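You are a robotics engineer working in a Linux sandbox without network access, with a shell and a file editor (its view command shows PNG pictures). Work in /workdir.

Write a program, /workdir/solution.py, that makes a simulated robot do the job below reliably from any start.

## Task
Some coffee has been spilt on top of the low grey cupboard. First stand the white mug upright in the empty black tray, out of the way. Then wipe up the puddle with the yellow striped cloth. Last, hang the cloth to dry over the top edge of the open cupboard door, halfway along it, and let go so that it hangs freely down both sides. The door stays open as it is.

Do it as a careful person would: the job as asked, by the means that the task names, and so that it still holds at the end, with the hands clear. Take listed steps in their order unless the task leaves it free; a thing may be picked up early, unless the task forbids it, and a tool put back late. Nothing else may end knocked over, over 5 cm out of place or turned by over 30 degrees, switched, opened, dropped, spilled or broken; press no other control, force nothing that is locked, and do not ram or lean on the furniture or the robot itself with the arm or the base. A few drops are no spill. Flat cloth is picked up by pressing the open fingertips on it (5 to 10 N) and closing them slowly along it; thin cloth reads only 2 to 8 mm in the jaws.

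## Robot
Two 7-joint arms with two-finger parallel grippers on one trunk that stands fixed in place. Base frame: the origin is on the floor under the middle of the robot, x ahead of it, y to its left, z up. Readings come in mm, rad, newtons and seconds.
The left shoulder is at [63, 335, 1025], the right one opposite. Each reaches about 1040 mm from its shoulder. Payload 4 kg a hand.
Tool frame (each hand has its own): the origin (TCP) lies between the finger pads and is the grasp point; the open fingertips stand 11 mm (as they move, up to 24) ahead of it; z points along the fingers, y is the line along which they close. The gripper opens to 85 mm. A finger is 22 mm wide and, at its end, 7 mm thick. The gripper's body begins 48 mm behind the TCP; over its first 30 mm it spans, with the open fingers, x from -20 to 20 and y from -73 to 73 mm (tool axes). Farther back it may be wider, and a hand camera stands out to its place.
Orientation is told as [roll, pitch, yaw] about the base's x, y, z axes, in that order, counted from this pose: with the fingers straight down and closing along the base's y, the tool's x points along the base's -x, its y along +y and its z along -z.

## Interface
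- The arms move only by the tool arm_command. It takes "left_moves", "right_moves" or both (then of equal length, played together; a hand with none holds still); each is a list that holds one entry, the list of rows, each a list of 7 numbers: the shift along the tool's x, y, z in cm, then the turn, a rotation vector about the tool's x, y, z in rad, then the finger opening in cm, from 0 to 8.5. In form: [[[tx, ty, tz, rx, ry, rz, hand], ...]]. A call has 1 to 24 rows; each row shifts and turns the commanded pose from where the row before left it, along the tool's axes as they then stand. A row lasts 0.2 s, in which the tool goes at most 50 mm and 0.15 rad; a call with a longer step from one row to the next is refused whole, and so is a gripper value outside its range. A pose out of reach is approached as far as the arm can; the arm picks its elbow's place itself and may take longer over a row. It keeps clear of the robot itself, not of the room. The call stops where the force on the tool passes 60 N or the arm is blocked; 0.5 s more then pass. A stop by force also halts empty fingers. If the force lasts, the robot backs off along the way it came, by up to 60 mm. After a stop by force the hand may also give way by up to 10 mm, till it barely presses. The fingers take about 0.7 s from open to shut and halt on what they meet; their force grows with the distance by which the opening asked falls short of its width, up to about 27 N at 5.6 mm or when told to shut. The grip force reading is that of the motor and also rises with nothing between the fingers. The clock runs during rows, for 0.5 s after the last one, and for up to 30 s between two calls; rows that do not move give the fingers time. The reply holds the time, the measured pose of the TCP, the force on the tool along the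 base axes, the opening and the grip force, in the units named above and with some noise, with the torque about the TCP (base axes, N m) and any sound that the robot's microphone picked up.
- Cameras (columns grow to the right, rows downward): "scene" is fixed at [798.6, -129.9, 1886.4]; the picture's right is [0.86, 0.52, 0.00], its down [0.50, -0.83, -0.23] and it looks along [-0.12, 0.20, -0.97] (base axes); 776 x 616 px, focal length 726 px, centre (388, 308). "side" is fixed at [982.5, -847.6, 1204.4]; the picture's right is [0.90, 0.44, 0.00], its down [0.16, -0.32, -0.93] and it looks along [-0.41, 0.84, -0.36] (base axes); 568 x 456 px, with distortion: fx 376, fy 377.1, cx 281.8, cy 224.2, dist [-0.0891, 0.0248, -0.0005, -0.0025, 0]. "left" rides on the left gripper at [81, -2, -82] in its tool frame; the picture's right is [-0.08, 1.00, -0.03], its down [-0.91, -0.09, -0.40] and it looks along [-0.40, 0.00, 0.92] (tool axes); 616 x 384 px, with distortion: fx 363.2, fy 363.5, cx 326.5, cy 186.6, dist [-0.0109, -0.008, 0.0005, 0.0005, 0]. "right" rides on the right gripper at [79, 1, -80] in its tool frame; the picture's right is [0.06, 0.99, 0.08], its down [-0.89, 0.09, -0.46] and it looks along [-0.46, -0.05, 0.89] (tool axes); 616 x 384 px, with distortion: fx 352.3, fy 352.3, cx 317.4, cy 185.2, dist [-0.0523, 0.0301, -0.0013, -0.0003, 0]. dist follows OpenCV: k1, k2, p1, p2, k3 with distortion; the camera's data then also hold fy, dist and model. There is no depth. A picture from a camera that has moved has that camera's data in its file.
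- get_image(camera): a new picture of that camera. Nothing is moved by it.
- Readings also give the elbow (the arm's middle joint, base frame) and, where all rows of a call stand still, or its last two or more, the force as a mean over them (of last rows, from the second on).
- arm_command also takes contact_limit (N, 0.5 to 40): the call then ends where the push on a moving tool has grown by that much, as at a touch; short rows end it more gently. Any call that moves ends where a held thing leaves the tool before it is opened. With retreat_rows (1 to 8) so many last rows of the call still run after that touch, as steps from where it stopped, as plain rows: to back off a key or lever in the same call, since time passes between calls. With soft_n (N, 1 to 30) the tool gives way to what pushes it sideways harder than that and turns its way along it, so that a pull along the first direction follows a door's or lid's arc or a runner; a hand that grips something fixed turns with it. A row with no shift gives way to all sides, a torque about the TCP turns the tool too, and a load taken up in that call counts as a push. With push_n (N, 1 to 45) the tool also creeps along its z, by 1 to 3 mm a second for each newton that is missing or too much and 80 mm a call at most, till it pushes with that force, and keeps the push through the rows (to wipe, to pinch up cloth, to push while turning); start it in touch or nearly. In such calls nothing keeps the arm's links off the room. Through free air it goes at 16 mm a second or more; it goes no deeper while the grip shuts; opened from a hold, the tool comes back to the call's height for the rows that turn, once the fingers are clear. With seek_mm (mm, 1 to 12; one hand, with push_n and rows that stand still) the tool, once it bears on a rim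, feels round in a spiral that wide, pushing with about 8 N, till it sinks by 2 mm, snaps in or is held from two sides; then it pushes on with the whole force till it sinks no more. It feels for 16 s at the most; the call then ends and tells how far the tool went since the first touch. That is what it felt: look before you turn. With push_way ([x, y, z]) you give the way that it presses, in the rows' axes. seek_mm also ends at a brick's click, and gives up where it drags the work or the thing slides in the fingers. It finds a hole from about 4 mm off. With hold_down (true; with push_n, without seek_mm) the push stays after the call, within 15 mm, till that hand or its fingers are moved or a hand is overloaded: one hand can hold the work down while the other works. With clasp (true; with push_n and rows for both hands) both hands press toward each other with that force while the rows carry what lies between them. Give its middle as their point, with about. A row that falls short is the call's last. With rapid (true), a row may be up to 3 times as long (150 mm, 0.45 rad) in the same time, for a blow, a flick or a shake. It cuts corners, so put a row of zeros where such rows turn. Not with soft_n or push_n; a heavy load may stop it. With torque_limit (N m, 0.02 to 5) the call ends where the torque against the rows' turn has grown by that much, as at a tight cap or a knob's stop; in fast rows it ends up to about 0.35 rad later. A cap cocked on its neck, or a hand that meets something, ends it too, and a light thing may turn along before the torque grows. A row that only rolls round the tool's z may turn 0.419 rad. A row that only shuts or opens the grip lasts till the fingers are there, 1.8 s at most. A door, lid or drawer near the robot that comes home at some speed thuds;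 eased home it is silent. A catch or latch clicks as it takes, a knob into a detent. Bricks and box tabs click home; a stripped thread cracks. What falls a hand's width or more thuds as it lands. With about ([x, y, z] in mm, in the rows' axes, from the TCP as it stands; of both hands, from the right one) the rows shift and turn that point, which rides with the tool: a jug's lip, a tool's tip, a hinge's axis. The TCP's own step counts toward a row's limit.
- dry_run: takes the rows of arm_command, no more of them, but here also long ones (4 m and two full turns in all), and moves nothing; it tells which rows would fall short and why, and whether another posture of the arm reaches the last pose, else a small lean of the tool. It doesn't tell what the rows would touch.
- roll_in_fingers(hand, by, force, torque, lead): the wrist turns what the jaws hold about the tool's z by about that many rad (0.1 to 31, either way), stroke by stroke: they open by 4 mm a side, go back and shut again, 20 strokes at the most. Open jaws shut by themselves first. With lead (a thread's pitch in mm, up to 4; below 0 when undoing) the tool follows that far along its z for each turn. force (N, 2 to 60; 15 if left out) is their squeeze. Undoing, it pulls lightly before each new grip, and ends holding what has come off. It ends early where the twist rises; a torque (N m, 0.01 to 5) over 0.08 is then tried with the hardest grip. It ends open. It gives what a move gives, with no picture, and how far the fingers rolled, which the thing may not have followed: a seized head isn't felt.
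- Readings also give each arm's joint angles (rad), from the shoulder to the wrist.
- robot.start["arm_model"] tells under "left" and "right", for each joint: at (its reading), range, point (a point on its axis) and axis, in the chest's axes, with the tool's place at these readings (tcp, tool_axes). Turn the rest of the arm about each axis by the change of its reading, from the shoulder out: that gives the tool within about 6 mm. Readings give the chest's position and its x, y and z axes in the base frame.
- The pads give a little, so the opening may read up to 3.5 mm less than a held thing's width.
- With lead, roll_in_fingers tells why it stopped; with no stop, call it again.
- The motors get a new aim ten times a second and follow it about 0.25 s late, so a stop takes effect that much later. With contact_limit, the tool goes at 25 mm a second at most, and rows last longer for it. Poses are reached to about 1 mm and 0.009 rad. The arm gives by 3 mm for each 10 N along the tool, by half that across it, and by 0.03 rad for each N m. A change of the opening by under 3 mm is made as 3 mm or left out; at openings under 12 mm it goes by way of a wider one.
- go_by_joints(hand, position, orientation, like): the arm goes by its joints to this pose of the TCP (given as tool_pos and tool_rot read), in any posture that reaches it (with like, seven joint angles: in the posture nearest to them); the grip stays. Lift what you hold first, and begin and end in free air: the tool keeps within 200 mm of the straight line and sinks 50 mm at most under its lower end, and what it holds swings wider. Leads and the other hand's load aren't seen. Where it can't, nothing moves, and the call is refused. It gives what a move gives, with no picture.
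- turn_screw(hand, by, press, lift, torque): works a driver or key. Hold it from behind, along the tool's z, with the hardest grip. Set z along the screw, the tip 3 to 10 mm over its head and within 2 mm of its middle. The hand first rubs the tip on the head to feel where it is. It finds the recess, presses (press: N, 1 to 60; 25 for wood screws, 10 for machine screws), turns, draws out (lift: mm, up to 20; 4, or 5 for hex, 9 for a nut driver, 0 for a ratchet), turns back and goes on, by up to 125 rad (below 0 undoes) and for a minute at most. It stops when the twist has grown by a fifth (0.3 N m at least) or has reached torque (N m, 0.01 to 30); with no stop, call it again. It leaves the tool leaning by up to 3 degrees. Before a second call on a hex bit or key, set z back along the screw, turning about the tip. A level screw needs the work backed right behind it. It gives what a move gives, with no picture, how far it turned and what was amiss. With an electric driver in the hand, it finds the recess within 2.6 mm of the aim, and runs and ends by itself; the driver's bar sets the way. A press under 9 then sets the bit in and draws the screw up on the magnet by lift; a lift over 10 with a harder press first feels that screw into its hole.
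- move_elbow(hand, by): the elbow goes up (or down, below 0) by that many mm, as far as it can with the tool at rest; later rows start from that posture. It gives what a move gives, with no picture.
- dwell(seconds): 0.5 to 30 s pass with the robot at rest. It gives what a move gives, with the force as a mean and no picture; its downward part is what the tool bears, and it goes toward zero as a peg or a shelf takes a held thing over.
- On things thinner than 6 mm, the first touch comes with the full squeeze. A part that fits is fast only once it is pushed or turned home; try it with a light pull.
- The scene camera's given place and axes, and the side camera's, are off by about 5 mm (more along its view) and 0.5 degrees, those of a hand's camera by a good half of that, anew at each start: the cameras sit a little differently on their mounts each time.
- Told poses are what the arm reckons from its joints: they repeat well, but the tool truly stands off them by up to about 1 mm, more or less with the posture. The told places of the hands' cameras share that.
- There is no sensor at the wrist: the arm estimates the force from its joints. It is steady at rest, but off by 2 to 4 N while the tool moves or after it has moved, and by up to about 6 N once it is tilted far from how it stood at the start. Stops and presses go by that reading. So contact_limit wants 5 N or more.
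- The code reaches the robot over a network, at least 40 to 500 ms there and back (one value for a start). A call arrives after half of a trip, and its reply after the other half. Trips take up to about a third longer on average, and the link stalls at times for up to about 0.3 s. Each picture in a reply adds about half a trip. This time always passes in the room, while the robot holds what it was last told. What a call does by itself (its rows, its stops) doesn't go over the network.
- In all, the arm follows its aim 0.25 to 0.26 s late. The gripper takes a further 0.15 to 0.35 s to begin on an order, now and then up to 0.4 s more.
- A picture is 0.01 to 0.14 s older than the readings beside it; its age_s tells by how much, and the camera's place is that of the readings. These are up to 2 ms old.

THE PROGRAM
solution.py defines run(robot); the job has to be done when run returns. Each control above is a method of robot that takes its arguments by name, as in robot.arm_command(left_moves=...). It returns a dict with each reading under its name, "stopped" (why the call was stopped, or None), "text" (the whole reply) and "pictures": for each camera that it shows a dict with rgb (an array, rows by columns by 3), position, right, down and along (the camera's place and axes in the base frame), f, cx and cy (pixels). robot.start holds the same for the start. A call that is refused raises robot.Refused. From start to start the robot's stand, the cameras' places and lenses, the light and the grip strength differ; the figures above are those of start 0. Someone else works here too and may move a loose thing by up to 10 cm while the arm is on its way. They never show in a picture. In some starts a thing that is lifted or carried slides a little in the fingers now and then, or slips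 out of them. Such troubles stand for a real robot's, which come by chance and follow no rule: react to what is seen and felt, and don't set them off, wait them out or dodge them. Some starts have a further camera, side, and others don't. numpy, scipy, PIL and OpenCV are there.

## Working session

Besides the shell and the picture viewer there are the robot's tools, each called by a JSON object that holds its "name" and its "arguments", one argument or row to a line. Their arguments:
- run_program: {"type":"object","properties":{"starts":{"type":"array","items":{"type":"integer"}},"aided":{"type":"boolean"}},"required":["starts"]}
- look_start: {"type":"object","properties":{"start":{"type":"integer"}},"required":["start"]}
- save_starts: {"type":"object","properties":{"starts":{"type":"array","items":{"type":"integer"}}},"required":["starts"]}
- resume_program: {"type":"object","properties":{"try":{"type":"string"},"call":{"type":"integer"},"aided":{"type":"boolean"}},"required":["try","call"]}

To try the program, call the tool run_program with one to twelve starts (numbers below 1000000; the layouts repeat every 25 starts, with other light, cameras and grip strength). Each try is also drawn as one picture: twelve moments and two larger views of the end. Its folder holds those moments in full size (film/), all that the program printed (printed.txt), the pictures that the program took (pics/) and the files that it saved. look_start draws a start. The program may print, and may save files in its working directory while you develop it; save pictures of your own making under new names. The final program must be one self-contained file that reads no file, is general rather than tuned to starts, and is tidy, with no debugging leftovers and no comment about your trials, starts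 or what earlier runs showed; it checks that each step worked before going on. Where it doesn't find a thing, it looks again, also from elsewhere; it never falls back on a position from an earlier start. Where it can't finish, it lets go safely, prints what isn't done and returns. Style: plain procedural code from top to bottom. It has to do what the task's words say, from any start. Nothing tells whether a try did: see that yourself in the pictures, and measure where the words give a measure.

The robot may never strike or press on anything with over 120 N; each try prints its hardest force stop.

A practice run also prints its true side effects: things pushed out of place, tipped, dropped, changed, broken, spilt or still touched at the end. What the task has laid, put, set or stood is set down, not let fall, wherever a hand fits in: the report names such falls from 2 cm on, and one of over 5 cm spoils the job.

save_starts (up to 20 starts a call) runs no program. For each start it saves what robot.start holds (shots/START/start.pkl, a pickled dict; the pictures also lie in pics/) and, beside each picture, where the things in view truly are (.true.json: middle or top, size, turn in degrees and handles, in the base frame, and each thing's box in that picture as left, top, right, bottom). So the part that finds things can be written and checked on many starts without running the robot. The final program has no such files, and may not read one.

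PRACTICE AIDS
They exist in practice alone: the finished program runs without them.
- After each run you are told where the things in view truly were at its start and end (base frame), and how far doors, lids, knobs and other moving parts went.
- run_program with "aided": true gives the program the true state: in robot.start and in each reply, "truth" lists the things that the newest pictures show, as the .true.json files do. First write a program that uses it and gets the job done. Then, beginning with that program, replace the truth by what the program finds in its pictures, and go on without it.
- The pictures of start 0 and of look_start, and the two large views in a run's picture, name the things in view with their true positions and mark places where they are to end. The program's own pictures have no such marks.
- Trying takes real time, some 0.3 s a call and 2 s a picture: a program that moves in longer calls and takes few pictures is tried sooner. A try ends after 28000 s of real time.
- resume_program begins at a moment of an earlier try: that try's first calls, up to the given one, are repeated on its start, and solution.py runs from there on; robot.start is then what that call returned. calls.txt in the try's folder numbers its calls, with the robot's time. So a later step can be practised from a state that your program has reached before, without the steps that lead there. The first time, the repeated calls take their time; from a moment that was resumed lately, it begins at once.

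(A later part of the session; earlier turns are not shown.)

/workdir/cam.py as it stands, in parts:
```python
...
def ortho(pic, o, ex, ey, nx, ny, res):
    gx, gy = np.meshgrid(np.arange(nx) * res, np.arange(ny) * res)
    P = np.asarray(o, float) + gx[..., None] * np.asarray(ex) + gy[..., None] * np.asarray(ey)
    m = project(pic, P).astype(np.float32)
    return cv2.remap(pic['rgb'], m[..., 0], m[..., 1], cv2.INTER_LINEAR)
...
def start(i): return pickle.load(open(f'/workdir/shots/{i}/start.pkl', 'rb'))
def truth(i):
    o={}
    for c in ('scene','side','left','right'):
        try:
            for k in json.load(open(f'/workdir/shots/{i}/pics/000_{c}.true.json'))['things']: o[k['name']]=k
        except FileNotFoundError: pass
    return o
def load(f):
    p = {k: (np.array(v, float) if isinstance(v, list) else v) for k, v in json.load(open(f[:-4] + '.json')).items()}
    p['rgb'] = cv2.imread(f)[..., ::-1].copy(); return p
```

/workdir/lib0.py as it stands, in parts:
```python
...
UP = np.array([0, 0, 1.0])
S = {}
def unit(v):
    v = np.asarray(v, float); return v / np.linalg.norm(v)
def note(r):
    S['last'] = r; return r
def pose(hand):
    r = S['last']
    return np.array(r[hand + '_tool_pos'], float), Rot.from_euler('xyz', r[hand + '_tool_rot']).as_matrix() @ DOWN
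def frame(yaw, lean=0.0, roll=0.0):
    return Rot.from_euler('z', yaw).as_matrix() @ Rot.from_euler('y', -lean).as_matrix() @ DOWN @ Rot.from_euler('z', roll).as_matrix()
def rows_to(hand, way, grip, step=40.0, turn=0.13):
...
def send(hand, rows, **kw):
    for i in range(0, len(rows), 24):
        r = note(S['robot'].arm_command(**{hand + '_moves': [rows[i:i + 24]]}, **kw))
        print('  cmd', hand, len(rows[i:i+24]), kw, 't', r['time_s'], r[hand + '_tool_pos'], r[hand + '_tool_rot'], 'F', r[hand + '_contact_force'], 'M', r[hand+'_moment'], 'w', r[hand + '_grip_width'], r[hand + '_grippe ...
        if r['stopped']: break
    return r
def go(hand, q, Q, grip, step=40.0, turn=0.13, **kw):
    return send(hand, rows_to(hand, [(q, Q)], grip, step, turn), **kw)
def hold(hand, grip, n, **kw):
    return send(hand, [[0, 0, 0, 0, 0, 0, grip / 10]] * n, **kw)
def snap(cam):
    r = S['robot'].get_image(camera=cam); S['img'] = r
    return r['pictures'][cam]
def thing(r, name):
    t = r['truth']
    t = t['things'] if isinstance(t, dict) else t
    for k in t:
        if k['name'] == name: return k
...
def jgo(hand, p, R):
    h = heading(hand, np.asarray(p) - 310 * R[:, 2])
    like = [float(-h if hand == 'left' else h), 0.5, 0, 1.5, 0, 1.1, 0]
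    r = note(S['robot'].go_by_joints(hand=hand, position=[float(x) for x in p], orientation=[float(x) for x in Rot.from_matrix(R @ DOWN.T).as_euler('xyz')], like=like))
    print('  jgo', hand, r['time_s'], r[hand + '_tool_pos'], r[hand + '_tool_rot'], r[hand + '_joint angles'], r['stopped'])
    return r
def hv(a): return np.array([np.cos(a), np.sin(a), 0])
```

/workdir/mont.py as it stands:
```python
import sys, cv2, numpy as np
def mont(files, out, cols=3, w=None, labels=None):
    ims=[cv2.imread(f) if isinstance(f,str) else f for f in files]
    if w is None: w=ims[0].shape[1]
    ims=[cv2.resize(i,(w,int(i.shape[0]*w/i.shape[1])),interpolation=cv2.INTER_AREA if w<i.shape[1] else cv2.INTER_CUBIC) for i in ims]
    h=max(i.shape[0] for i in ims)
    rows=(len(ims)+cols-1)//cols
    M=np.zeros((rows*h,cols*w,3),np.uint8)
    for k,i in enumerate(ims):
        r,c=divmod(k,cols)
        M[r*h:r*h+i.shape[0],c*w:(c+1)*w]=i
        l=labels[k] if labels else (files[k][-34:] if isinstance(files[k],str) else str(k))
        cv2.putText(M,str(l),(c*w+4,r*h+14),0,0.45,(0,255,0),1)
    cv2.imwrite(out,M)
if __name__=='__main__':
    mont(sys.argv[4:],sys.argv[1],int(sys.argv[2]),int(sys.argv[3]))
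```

View /workdir/tmp/m1.png

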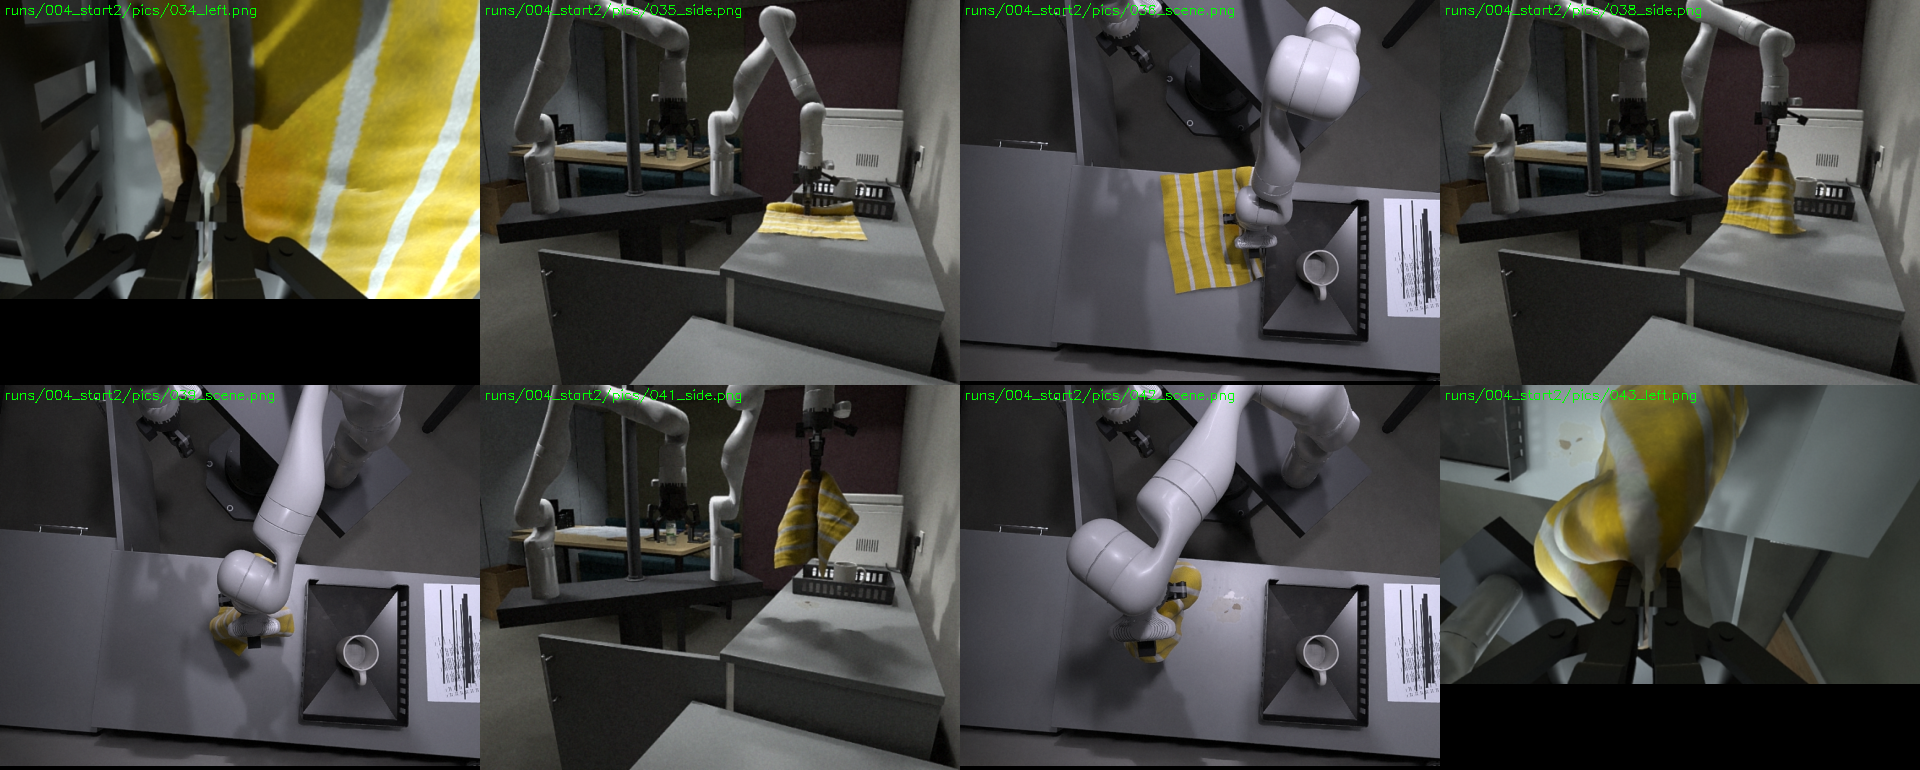

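```bash
cd /workdir; python3 - <<'E'
from cam import *
from mont import mont
a=np.radians(45); n=np.array([np.cos(a),np.sin(a),0]); e=np.array([np.sin(a),-np.cos(a),0]); c=np.array([443,464,733.])
ims=[]
for f in ['026_scene','042_scene','043_left']:
    ims.append(ortho(load(f'runs/004_start2/pics/{f}.png'),c-100*e+100*n,e,-n,400,400,0.5)[...,::-1].copy())
ims.append(cv2.imread('runs/004_start2/pics/031_left.png'))
mont(ims,'tmp/m1.png',4,450)
E
```

```text
(no output)
```

View /workdir/tmp/m1.png

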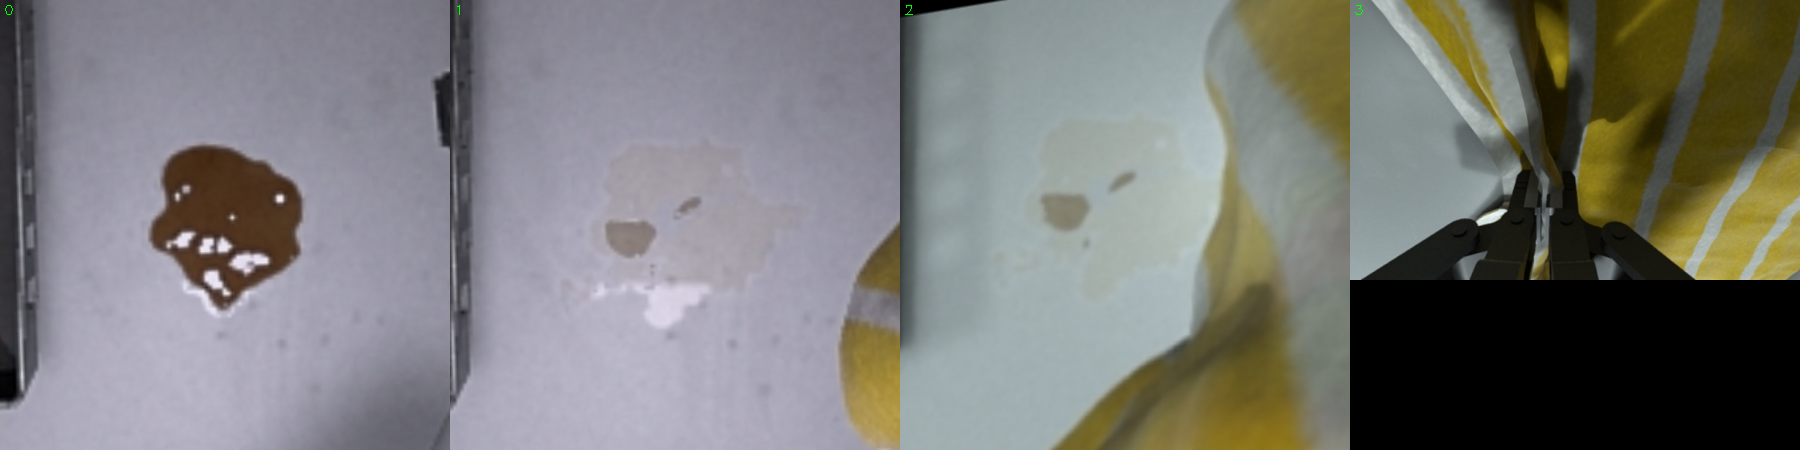

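```bash
cd /workdir; python3 - <<'E'
from cam import *
from mont import mont
ims=[]
h=np.array([628.,81,0]); d=np.array([351-628,-309-81,0.]); d/=np.linalg.norm(d); n=np.array([d[1],-d[0],0])
for z in (700,710):
  for f in ['003_start2/pics/000_scene','003_start2/pics/000_side','003_start2/pics/000_right','003_start2/pics/025_left']:
    im=ortho(load(f'runs/{f}.png'),h+[0,0,z]-60*d-40*n,d,n,1240,160,0.5)[...,::-1]
    im=(255*(im/255.)**0.6).astype(np.uint8).copy()
    for x in range(0,1240,40): im[80,x:x+6]=(0,0,255)
    im[::4,120]=(0,0,255); im[::4,1120]=(0,0,255)
    ims.append(im)
mont(ims,'tmp/m1.png',1)
E
```

```text
(no output)
```

View /workdir/tmp/m1.png

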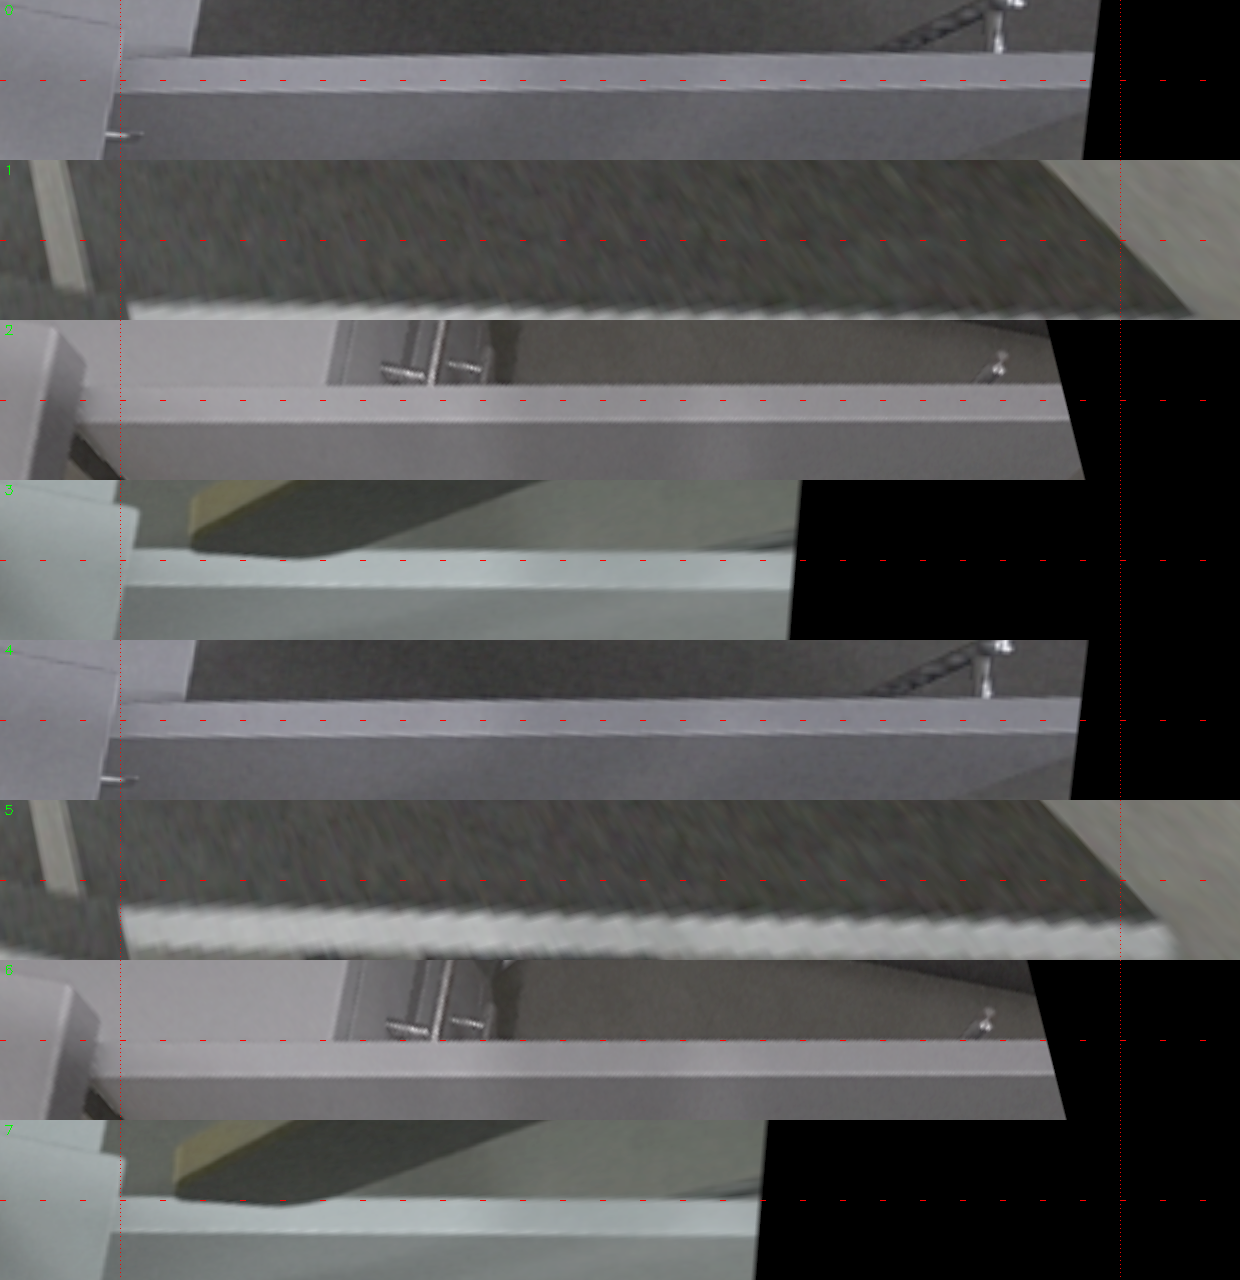

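```bash
cd /workdir; cat >> lib0.py <<'E'
def drape(h, F, L, zd=705, hinge=np.array([628.,81,0]), d=unit([351-628,-309-81,0.]), end=2.2, pics=True):
    n = np.array([-d[1], d[0], 0]); m = hinge + 250 * d + zd * UP
    tip = 24 * F[:, 2]
    p = pose(h)[0]
    a = m - 90 * n; a[2] = p[2]
    go(h, a, F, 0, step=30)
    go(h, m - 90 * n + L * UP - tip, F, 0, step=25); snap('side'); print(thing(S['img'], 'dish cloth'))
    way = [(m + L * (np.cos(t) * UP + np.sin(t) * n) - tip, F) for t in np.linspace(0, end, 12)]
    send(h, rows_to(h, way, 0, step=15)); snap('side'); snap('right'); print(thing(S['img'], 'dish cloth'))
    hold(h, 45, 6); snap('side'); snap(h)
    p = pose(h)[0]
    go(h, p + 50*n + 30*UP, F, 45, step=15)
    go(h, p + 60*n + 250*UP, F, 45, step=30); hold(h, 45, 10); snap('side'); snap('right'); snap(h); snap('scene'); t=thing(S['img'], 'dish cloth'); print(t)
    B = np.array([d, n, UP]); print('centre', B @ (t['centre'] - m), 'corners', np.round((np.array(t['own_corners']) - m) @ B.T))
E
cat lib0.py > solution.py; cat >> solution.py <<'E'
def run(robot):
    S['robot'] = robot; r0 = note(robot.start); h='left'
    jgo('right', np.array([330,-480,930.]), frame(1.1, 0.9, np.pi))
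    drape(h, pose(h)[1], 100)
E
cat runs/004_start2/calls.txt | tail -3
```

```text
33 59.8 s get_image
34 60.3 s get_image
35 60.9 s get_image
```

```bash
cd /workdir; sed -i 's/np.array(\[330,-480,930.\]), frame(1.1, 0.9, np.pi)/np.array([300,-420,900.]), frame(0.95, 1.1, np.pi)/' solution.py; tail -4 solution.py
```

```text
def run(robot):
    S['robot'] = robot; r0 = note(robot.start); h='left'
    jgo('right', np.array([300,-420,900.]), frame(0.95, 1.1, np.pi))
    drape(h, pose(h)[1], 100)
```

{"name": "resume_program", "arguments": {
  "try": "004_start2",
  "call": 35,
  "aided": true
}}

```text
start 2: the program ran to its end; ended at 100 s after 18 calls; force stops 0; side effects: dish cloth on the floor; picture: runs/005_start2/film.png
truly, at the start (base frame, mm): mug middle [590.0, 594.0, 782.0], turned 55.0 degrees; tray top [368.0, 688.0, 737.0], turned -45.0 degrees; dish cloth middle [684.0, 353.0, 734.0], its own corners [[464.0, 323.0, 734.0], [705.0, 140.0, 734.0], [894.0, 379.0, 734.0], [653.0, 562.0, 734.0]], 100% lying open; letter tray middle [368.0, 688.0, 765.0], turned -45.0 degrees
truly, at the end (base frame, mm): mug middle [377.0, 708.0, 786.0], turned 54.0 degrees; tray top [364.0, 691.0, 737.0], turned -46.0 degrees; dish cloth middle [543.0, -159.0, 17.0], its own corners [[421.0, -230.0, 4.0], [498.0, -174.0, 23.0], [697.0, -160.0, 5.0], [627.0, -63.0, 4.0]], 37% lying open; right low cupboard door middle [485.0, -110.0, 393.0], turned to 101.2 degrees (shut 0.0, open 108.0); top drawer unit drawer middle [905.0, 13.0, 506.0], slid to 0.0 (shut 0.0, open 455.0)
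truly, parts that move: right low cupboard door turns from 0 (shut) to 108 (open) degrees: 101.2 at the start, 101.2 to 101.2 on the way, 101.2 at the end; top drawer unit drawer slides from 0 (shut) to 455 (open) mm: 0 at the start, 0 to 0 on the way, 0 at the end
  jgo right 69.6 [299.6, -419.5, 900.3] [0.002, 1.103, -2.191] [-2.08, 1.827, -1.827, 2.246, 0.819, 1.15, 0.855] None
  cmd left 16 {} t 73.6 [408.4, -69.7, 1137.8] [-0.002, -0.001, -2.236] F [-1.4, -0.1, -1.6] M [0.16, -0.15, 0.05] w 2.0 51.0 stop None
  cmd left 13 {} t 77.0 [409.1, -71.2, 828.5] [-0.003, -0.007, -2.237] F [-0.5, -0.2, -0.4] M [0.13, -0.02, -0.04] w 2.0 50.8 stop None
{'name': 'dish cloth', 'centre': [409.0, -68.0, 714.0], 'corners': [[316.0, -58.0, 748.0], [361.0, -152.0, 576.0], [509.0, -56.0, 655.0], [475.0, 12.0, 718.0]], 'top_z': 833.0, 'own_corners': [[383.0, -23.0, 709.0], [361.0, -152.0, 576.0], [486.0, -83.0, 568.0], [385.0, -21.0, 708.0]], 'lies_open': 0.22}
  cmd left 24 {} t 83.2 [563.7, -179.9, 716.9] [0.004, 0.002, -2.239] F [0.1, 0.6, -1.0] M [-0.04, 0.05, 0.11] w 2.0 51.1 stop None
  cmd left 5 {} t 85.2 [549.5, -170.3, 671.6] [0.004, 0.002, -2.239] F [-0.5, 0.1, -1.1] M [-0.02, 0.09, 0.05] w 2.0 51.1 stop None
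{'name': 'dish cloth', 'centre': [495.0, -132.0, 676.0], 'corners': [[464.0, -43.0, 664.0], [395.0, -188.0, 648.0], [441.0, -247.0, 667.0], [569.0, -27.0, 674.0]], 'top_z': 725.0, 'own_corners': [[458.0, -152.0, 725.0], [393.0, -180.0, 621.0], [482.0, -84.0, 601.0], [513.0, -69.0, 725.0]], 'lies_open': 0.31}
  cmd left 6 {} t 88.9 [549.7, -170.1, 671.6] [0.004, 0.002, -2.239] F [-0.4, 0.0, -1.1] M [-0.01, 0.11, 0.08] w 44.9 0.0 stop None
  cmd left 4 {} t 91.6 [579.0, -191.0, 693.0] [0.002, 0.003, -2.234] F [0.7, -0.2, 0.7] M [0.0, 0.2, 0.02] w 44.9 0.2 stop None
  cmd left 8 {} t 94.5 [581.1, -192.0, 741.3] [0.011, 0.0, -2.232] F [0.7, 0.7, -1.0] M [-0.11, 0.16, 0.1] w 44.9 0.0 stop None
  cmd left 10 {} t 97.4 [581.0, -192.1, 741.2] [0.011, 0.0, -2.232] F [0.7, 0.7, -1.0] M [-0.1, 0.16, 0.11] w 44.9 0.1 stop None
{'name': 'dish cloth', 'centre': [543.0, -159.0, 17.0], 'corners': [[421.0, -230.0, 4.0], [460.0, -273.0, 11.0], [697.0, -160.0, 5.0], [594.0, -22.0, 9.0]], 'top_z': 49.0, 'own_corners': [[421.0, -230.0, 4.0], [498.0, -174.0, 23.0], [697.0, -160.0, 5.0], [627.0, -63.0, 4.0]], 'lies_open': 0.37}
centre [  -5.11159344   69.67545    -688.        ] corners [[ 123.   11. -701.]
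 [  33.   42. -682.]
 [ -93.  196. -700.]
 [-132.   83. -701.]]
```

```bash
cd /workdir; python3 mont.py tmp/m1.png 4 480 $(ls runs/005_start2/pics/*.png | tail -9 | head -8)
```

```text
(no output)
```

View /workdir/tmp/m1.png

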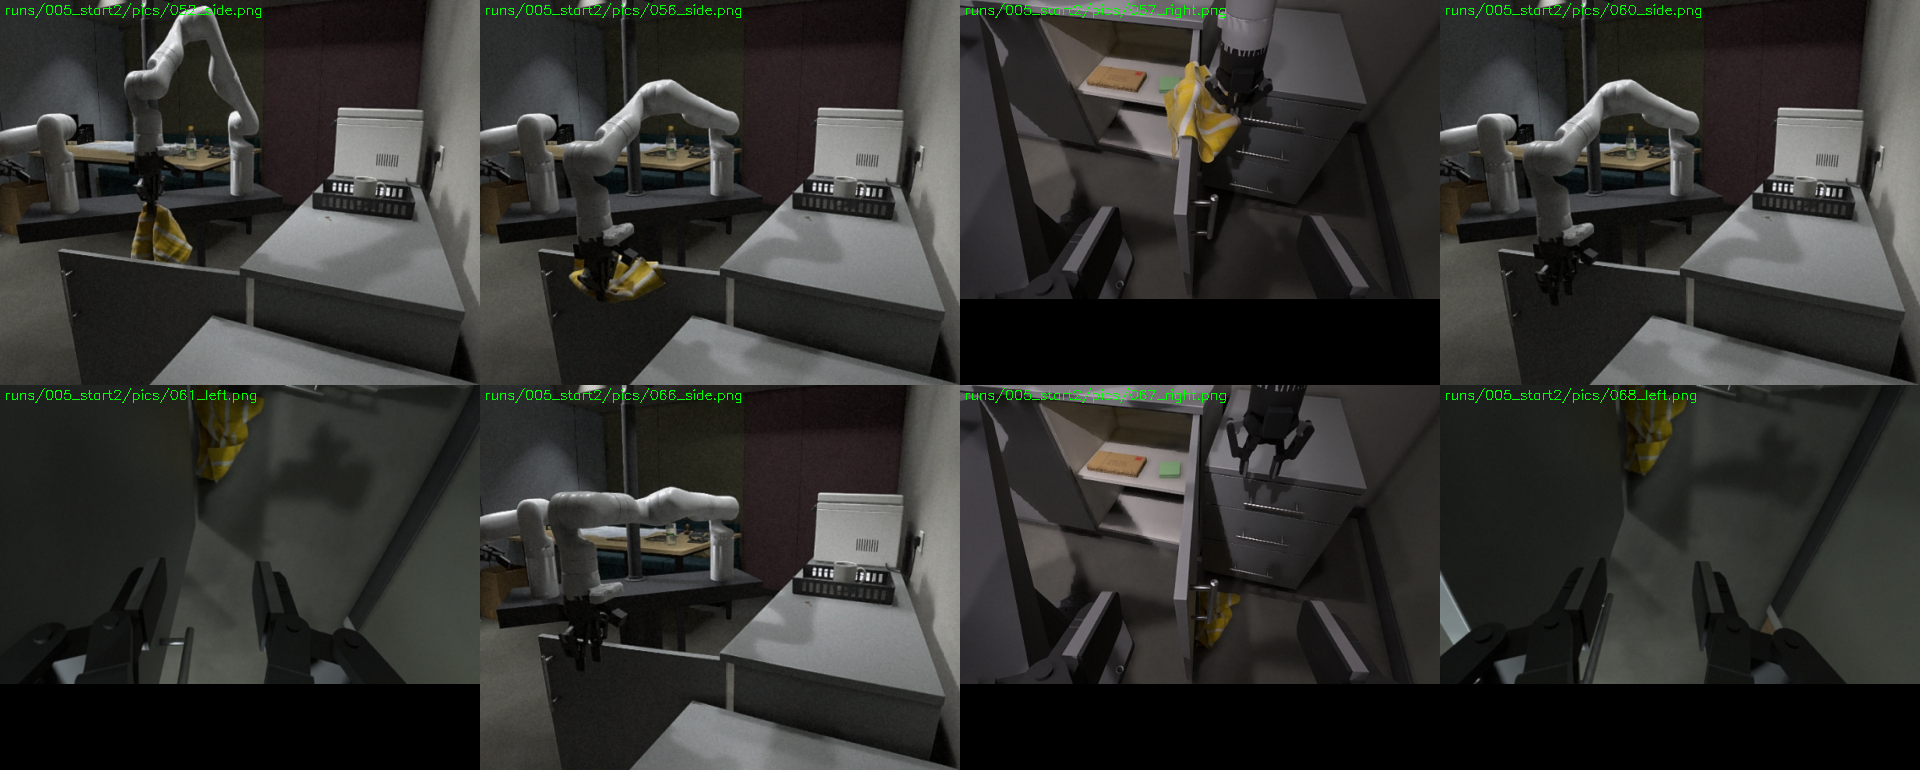

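```bash
cd /workdir; python3 - <<'E'
from cam import *
from mont import mont
ims=[]
for i in (12,14,5,7,4,8):
    im=ortho(start(i)['pictures']['scene'],[600,0,740],[0,-1,0],[-1,0,0],467,533,1.5)[...,::-1]
    im=(255*(im/255.)**0.6).astype(np.uint8).copy()
    for x in range(-100,600,100):
        for y in range(0,-700,-100): cv2.circle(im,(int(-y/1.5),int((600-x)/1.5)),1,(0,0,255) if x else (0,255,255),-1)
    ims.append(im)
mont(ims,'tmp/m1.png',3,labels=[12,14,5,7,4,8])
for i in range(15):
    for k,v in truth(i).items():
        if 'door' in k: print(i,v)
E
```

```text
(no output)
```

View /workdir/tmp/m1.png

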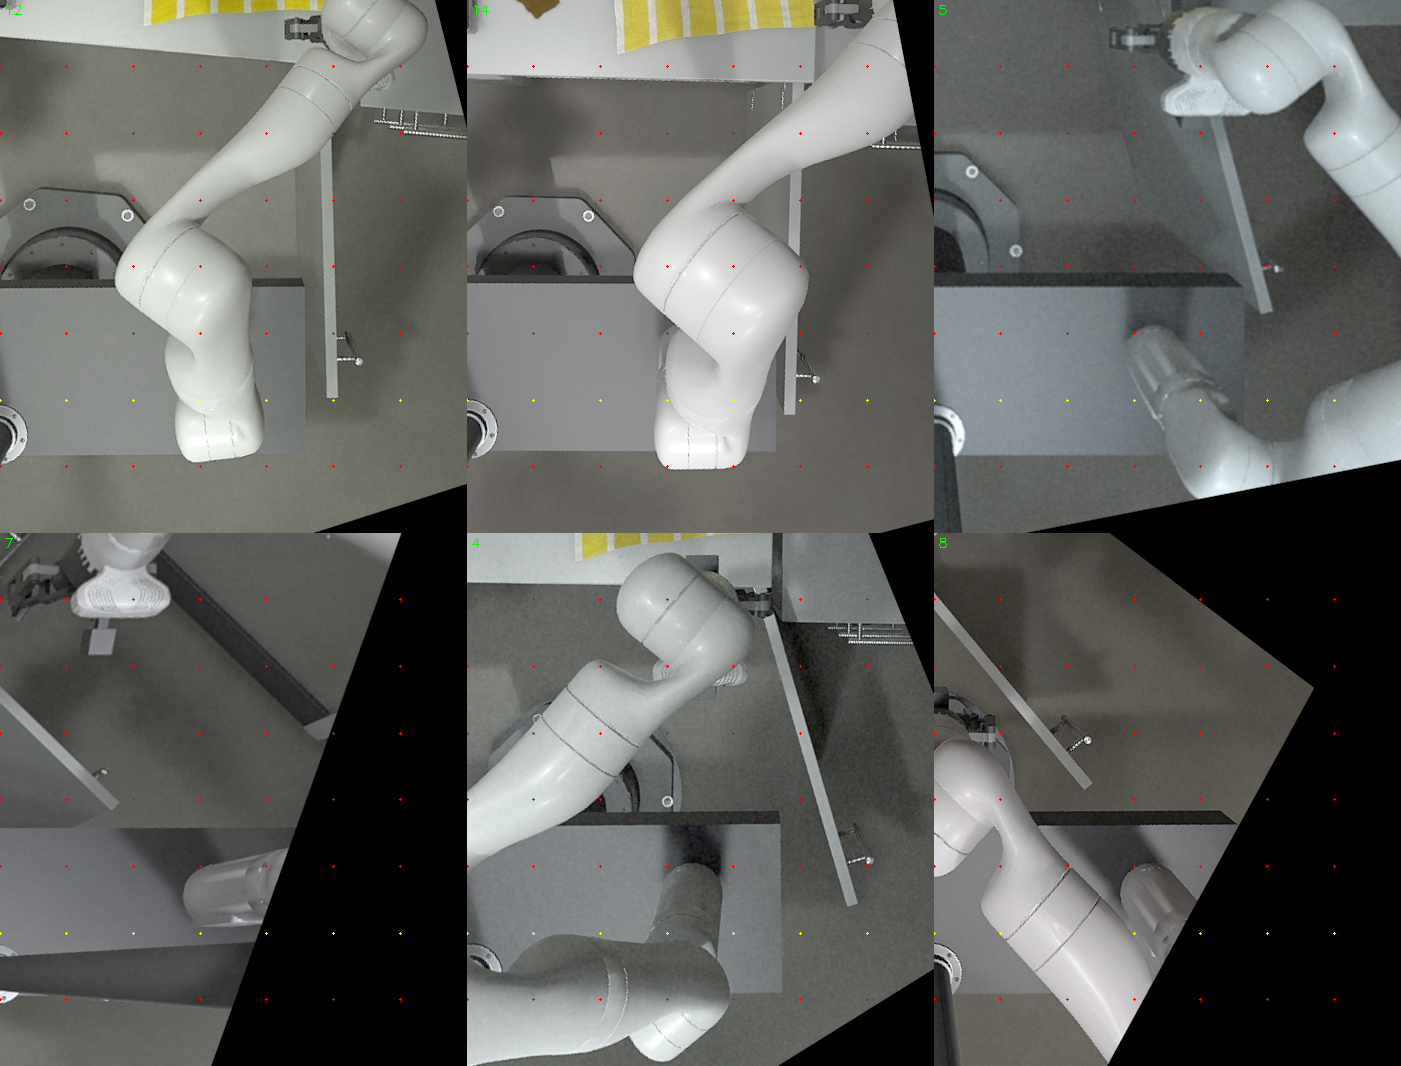

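```bash
cd /workdir; python3 - <<'E'
s=open('lib0.py').read()
s=s.replace("        print('  cmd'","        if kw or r['stopped']: print('  cmd'")
s=s.replace("go(h, p + 60*n + 250*UP, F, 45, step=30)","go(h, p + 50*n + 200*UP, Rot.from_rotvec(0.4*d).as_matrix()@F, 45, step=30)")
s=s.replace("print(thing(S['img'], 'dish cloth'))","rep()")
s=s.replace("    tip = 24 * F[:, 2]\n","""    tip = 24 * F[:, 2]
    B = np.array([d, n, UP])
    def rep():
        t=thing(S['img'], 'dish cloth')
        if t: print('tcp',np.round(B@(pose(h)[0]-m)),'centre', np.round(B @ (t['centre'] - m)), 'corners', np.round((np.array(t['own_corners']) - m) @ B.T).tolist(), 'hull', np.round((np.array(t['corners']) - m) @ B.T).tolist(), t['top_z']-zd, t['lies_open'])
""")
s=s[:s.index("t=thing(S['img'], 'dish cloth'); print(t)")]+"rep()\n"
open('lib0.py','w').write(s)
E
cat lib0.py > solution.py; cat >> solution.py <<'E'
def run(robot):
    S['robot'] = robot; r0 = note(robot.start); h='left'
    jgo('right', np.array([300,-420,900.]), frame(0.95, 1.1, np.pi))
    drape(h, pose(h)[1], 105)
E
```

```text
(no output)
```

{"name": "resume_program", "arguments": {
  "try": "003_start2",
  "call": 32,
  "aided": true
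}}

```text
start 2: the program ran to its end; ended at 106 s after 18 calls; force stops 0; side effects: dish cloth was laid on the spill, not wiped over it; picture: runs/006_start2/film.png
truly, at the start (base frame, mm): mug middle [590.0, 594.0, 782.0], turned 55.0 degrees; tray top [368.0, 688.0, 737.0], turned -45.0 degrees; dish cloth middle [684.0, 353.0, 734.0], its own corners [[464.0, 323.0, 734.0], [705.0, 140.0, 734.0], [894.0, 379.0, 734.0], [653.0, 562.0, 734.0]], 100% lying open; letter tray middle [368.0, 688.0, 765.0], turned -45.0 degrees
truly, at the end (base frame, mm): mug middle [380.0, 705.0, 786.0], turned 55.0 degrees; tray top [368.0, 688.0, 737.0], turned -45.0 degrees; dish cloth middle [501.0, -112.0, 644.0], its own corners [[467.0, -184.0, 525.0], [475.0, -154.0, 633.0], [397.0, -159.0, 641.0], [459.0, -95.0, 632.0]], 16% lying open
truly, parts that move: right low cupboard door turns from 0 (shut) to 108 (open) degrees: 101.2 at the start, 101.2 to 101.2 on the way, 101.2 at the end; top drawer unit drawer slides from 0 (shut) to 455 (open) mm: 0 at the start, 0 to 0 on the way, 0 at the end
  jgo right 75.6 [299.4, -419.9, 900.1] [0.002, 1.105, -2.191] [-2.082, 1.827, -1.822, 2.244, 0.815, 1.148, 0.86] None
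tcp [ -0. -90. 130.] centre [-18. -87.  -1.] corners [[54.0, -85.0, -2.0], [31.0, -90.0, -6.0], [54.0, -55.0, -146.0], [-49.0, -122.0, -146.0]] hull [[9.0, -177.0, 5.0], [61.0, -70.0, -112.0], [-35.0, -16.0, -111.0], [-115.0, -60.0, -103.0]] 142.0 0.18
tcp [ -1.  86. -39.] centre [-14.  16. -28.] corners [[54.0, 11.0, -1.0], [31.0, 10.0, 1.0], [72.0, -62.0, -83.0], [-33.0, -46.0, -101.0]] hull [[-108.0, -39.0, -67.0], [72.0, -62.0, -83.0], [25.0, 85.0, -53.0], [-41.0, 94.0, -42.0]] 15.0 0.2
tcp [ -1. 135. 162.] centre [-19.   8. -61.] corners [[59.0, 22.0, -180.0], [30.0, 11.0, -72.0], [79.0, -49.0, -64.0], [-9.0, -36.0, -73.0]] hull [[-99.0, -41.0, -54.0], [79.0, -49.0, -64.0], [59.0, 22.0, -180.0], [-94.0, 9.0, -1.0]] 11.0 0.16
```

```bash
cd /workdir; python3 mont.py tmp/m1.png 4 480 $(ls runs/006_start2/pics/*.png | tail -9 | head -8)
```

```text
(no output)
```

View /workdir/tmp/m1.png

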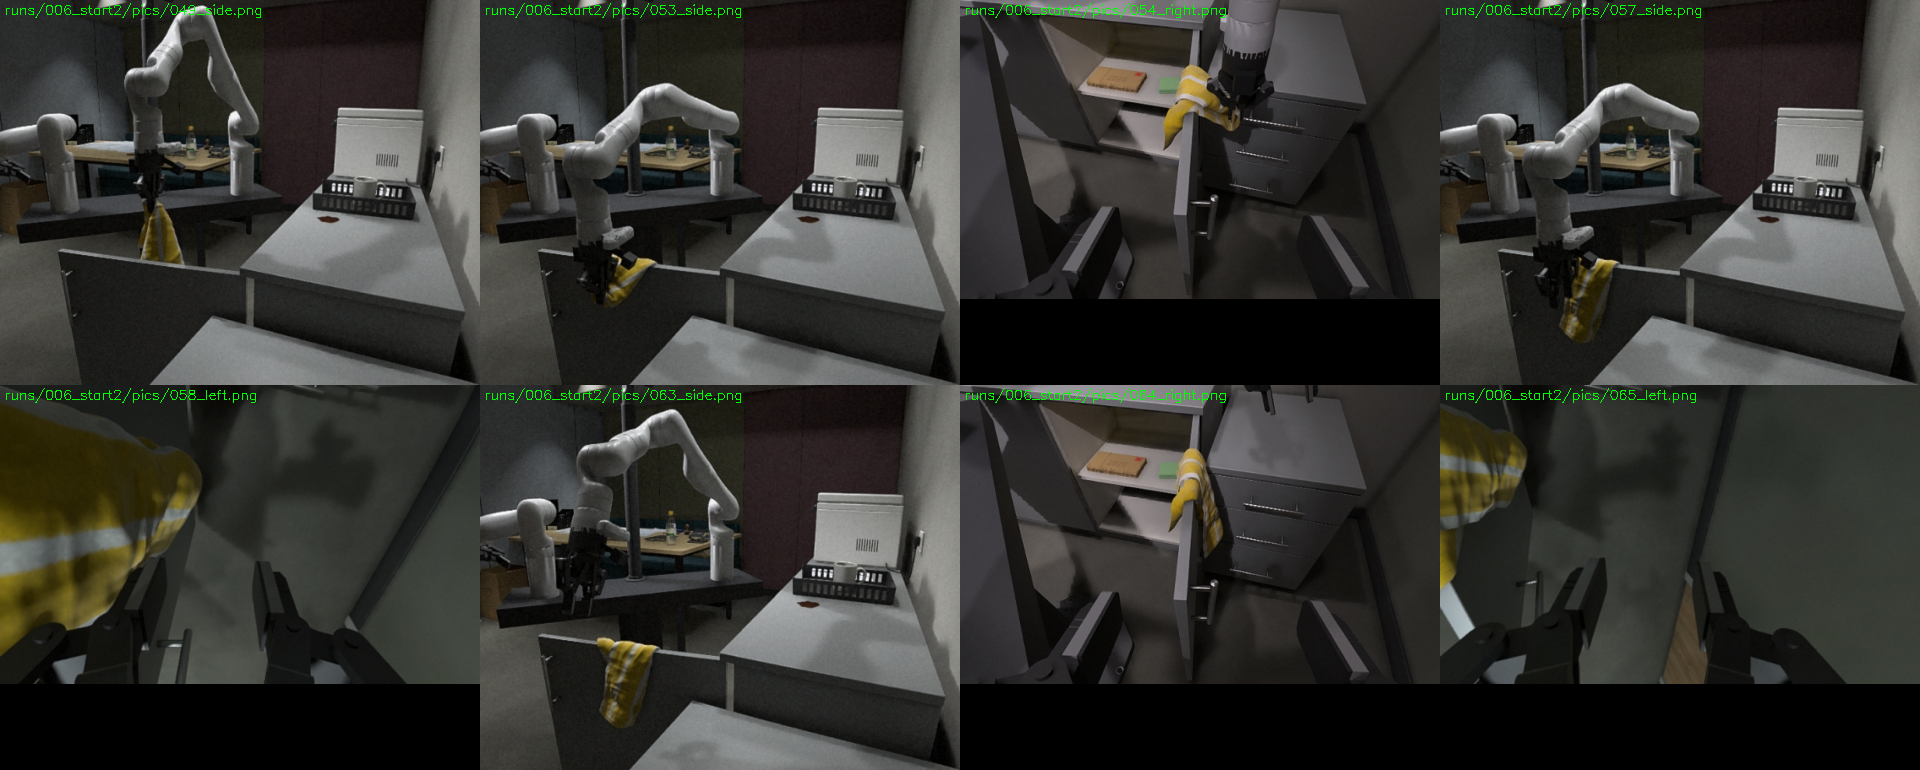

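```bash
cd /workdir; cat lib0.py > solution.py; cat >> solution.py <<'E'
def run(robot):
    S['robot'] = robot; r0 = note(robot.start); h='left'
    F = pose(h)[1]; a = hv(np.radians(45)); e = hv(np.radians(-45))
    pud = np.array([443, 464, 733+24.])
    # dry tail dragged over by its own weight
    go(h, pud + 230*a + 300*UP + 30*e, F, 0)
    go(h, pud + 60*a + 60*UP+ 30*e, F, 0, step=20)
    go(h, pud - 100*a + 60*UP+ 20*e, F, 0, step=10); snap('side')
    go(h, pud - 100*a + 80*UP + 200*e, F, 0, step=10)
    go(h, pud + 380*UP + 250*e, F, 0, step=30); snap('scene')
    # pressed
    go(h, pud + 100*e + 25*UP, F, 0, step=25); snap('side')
    go(h, pud + 100*e - 5*UP, F, 0, step=3, contact_limit=6)
    pud[2] = pose(h)[0][2]
    send(h, rows_to(h, [(pud - 28*e, F), (pud+100*e, F)], 0, step=10), push_n=8); snap(h)
    go(h, pud + 380*UP + 250*e, F, 0, step=30); snap('scene')
E
```

```text
(no output)
```

{"name": "resume_program", "arguments": {
  "try": "004_start2",
  "call": 35,
  "aided": true
}}

```text
start 2: the program ran to its end; ended at 99 s after 15 calls; force stops 0; side effects: dish cloth is still touched; picture: runs/007_start2/film.png
truly, at the start (base frame, mm): mug middle [590.0, 594.0, 782.0], turned 55.0 degrees; tray top [368.0, 688.0, 737.0], turned -45.0 degrees; dish cloth middle [684.0, 353.0, 734.0], its own corners [[464.0, 323.0, 734.0], [705.0, 140.0, 734.0], [894.0, 379.0, 734.0], [653.0, 562.0, 734.0]], 100% lying open; letter tray middle [368.0, 688.0, 765.0], turned -45.0 degrees
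truly, at the end (base frame, mm): mug middle [377.0, 708.0, 786.0], turned 54.0 degrees; tray top [364.0, 691.0, 737.0], turned -46.0 degrees; dish cloth middle [627.0, 284.0, 1023.0], its own corners [[596.0, 333.0, 1027.0], [587.0, 211.0, 897.0], [699.0, 262.0, 879.0], [588.0, 347.0, 1032.0]], 20% lying open
  cmd left 10 {'contact_limit': 6} t 87.6 [515.1, 394.0, 761.9] [0.0, 0.004, -2.234] F [-0.9, -0.8, 1.5] M [0.13, -0.05, -0.02] w 2.0 51.0 stop stopped in row 10 (left hand): the force on the tool changed by as much as was asked; the commanded pose now lies on the row's line, as far along as the tool got
  cmd left 24 {'push_n': 8} t 93.2 [500.2, 407.0, 760.9] [0.0, -0.001, -2.236] F [-1.4, 1.3, 7.2] M [-0.06, 0.09, 0.02] w 2.0 50.7 stop None
  cmd left 2 {'push_n': 8} t 94.5 [513.4, 393.5, 760.8] [0.0, 0.0, -2.234] F [-0.9, 1.7, 8.5] M [-0.02, 0.19, 0.06] w 2.0 50.7 stop None
```

```bash
cd /workdir; cat > pud.py <<'E'
import sys,glob
from cam import *
from mont import mont
a=np.radians(45); n=np.array([np.cos(a),np.sin(a),0]); e=np.array([np.sin(a),-np.cos(a),0]); c=np.array([443,464,733.])
ims=[]
for f in sorted(glob.glob(f'runs/{sys.argv[1]}/pics/*.png'))[1:]:
    ims.append(ortho(load(f),c-110*e+90*n,e,-n,440,360,0.5)[...,::-1].copy() if 'scene' in f else cv2.imread(f))
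mont(ims,'tmp/m1.png',5,380)
E
python3 pud.py 007_start2
```

```text
(no output)
```

View /workdir/tmp/m1.png

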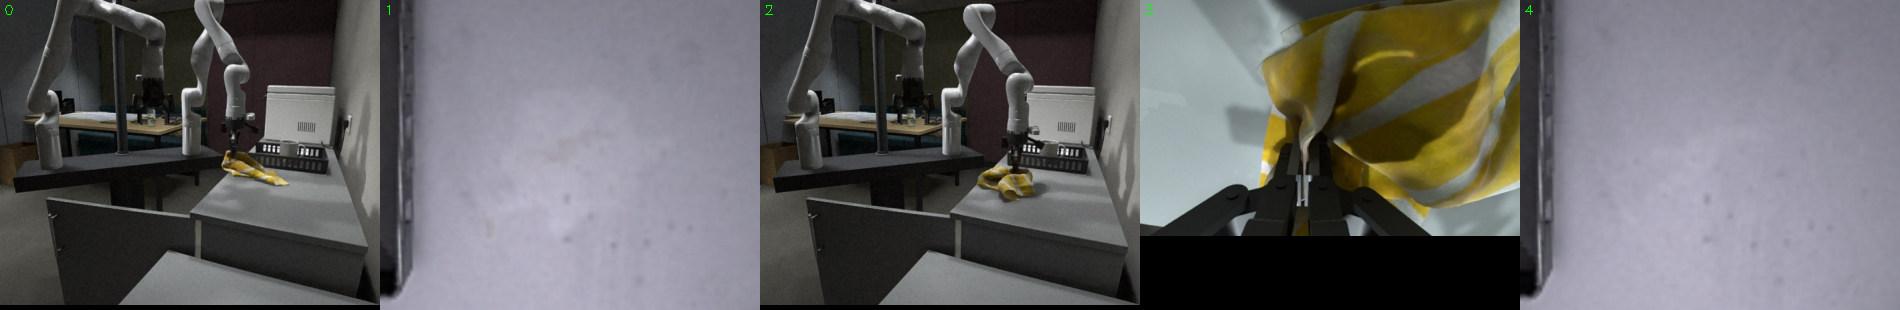

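```bash
cd /workdir; cat lib0.py > solution.py; cat >> solution.py <<'E'
def run(robot):
    S['robot'] = robot; r0 = note(robot.start); h='left'
    C = np.array([[464.0, 323.0, 734.0], [705.0, 140.0, 734.0], [894.0, 379.0, 734.0], [653.0, 562.0, 734.0]])
    a = hv(np.radians(45)); e = hv(np.radians(-45))
    n = unit(C[2] - C[0]); yaw = np.arctan2(n[1], n[0])
    g = C[0] + 60 * n; F = frame(yaw, 0, np.pi)
    go(h, g + 200 * UP, F, 56)
    go(h, g + 30 * UP, F, 56)
    go(h, g, F, 56, step=3, contact_limit=6)
    send(h, [[0,0,0,0,0,0,w] for w in [5.6]*3+list(np.linspace(5.2,1.2,10))+[0]*3], push_n=8)
    snap(h)
    pud = np.array([443, 464, pose(h)[0][2]])
    send(h, rows_to(h, [(pud + u*e + v*a, F) for u,v in [(60,20),(-30,20),(-30,-10),(30,-10),(30,-40),(-30,-40),(-30,-75)]], 0, step=15), push_n=8)
    snap(h); snap('side')
    g = pose(h)[0]
    F = frame(0.9, 0, np.pi)
    go(h, pud + 440 * UP + 220*e, F, 0, step=25); snap('side'); snap('scene'); snap(h); print(pose(h)[0],thing(S['img'], 'dish cloth'))
    jgo('right', np.array([300,-420,900.]), frame(0.95, 1.1, np.pi))
    drape(h, pose(h)[1], 160)
E
```

```text
(no output)
```

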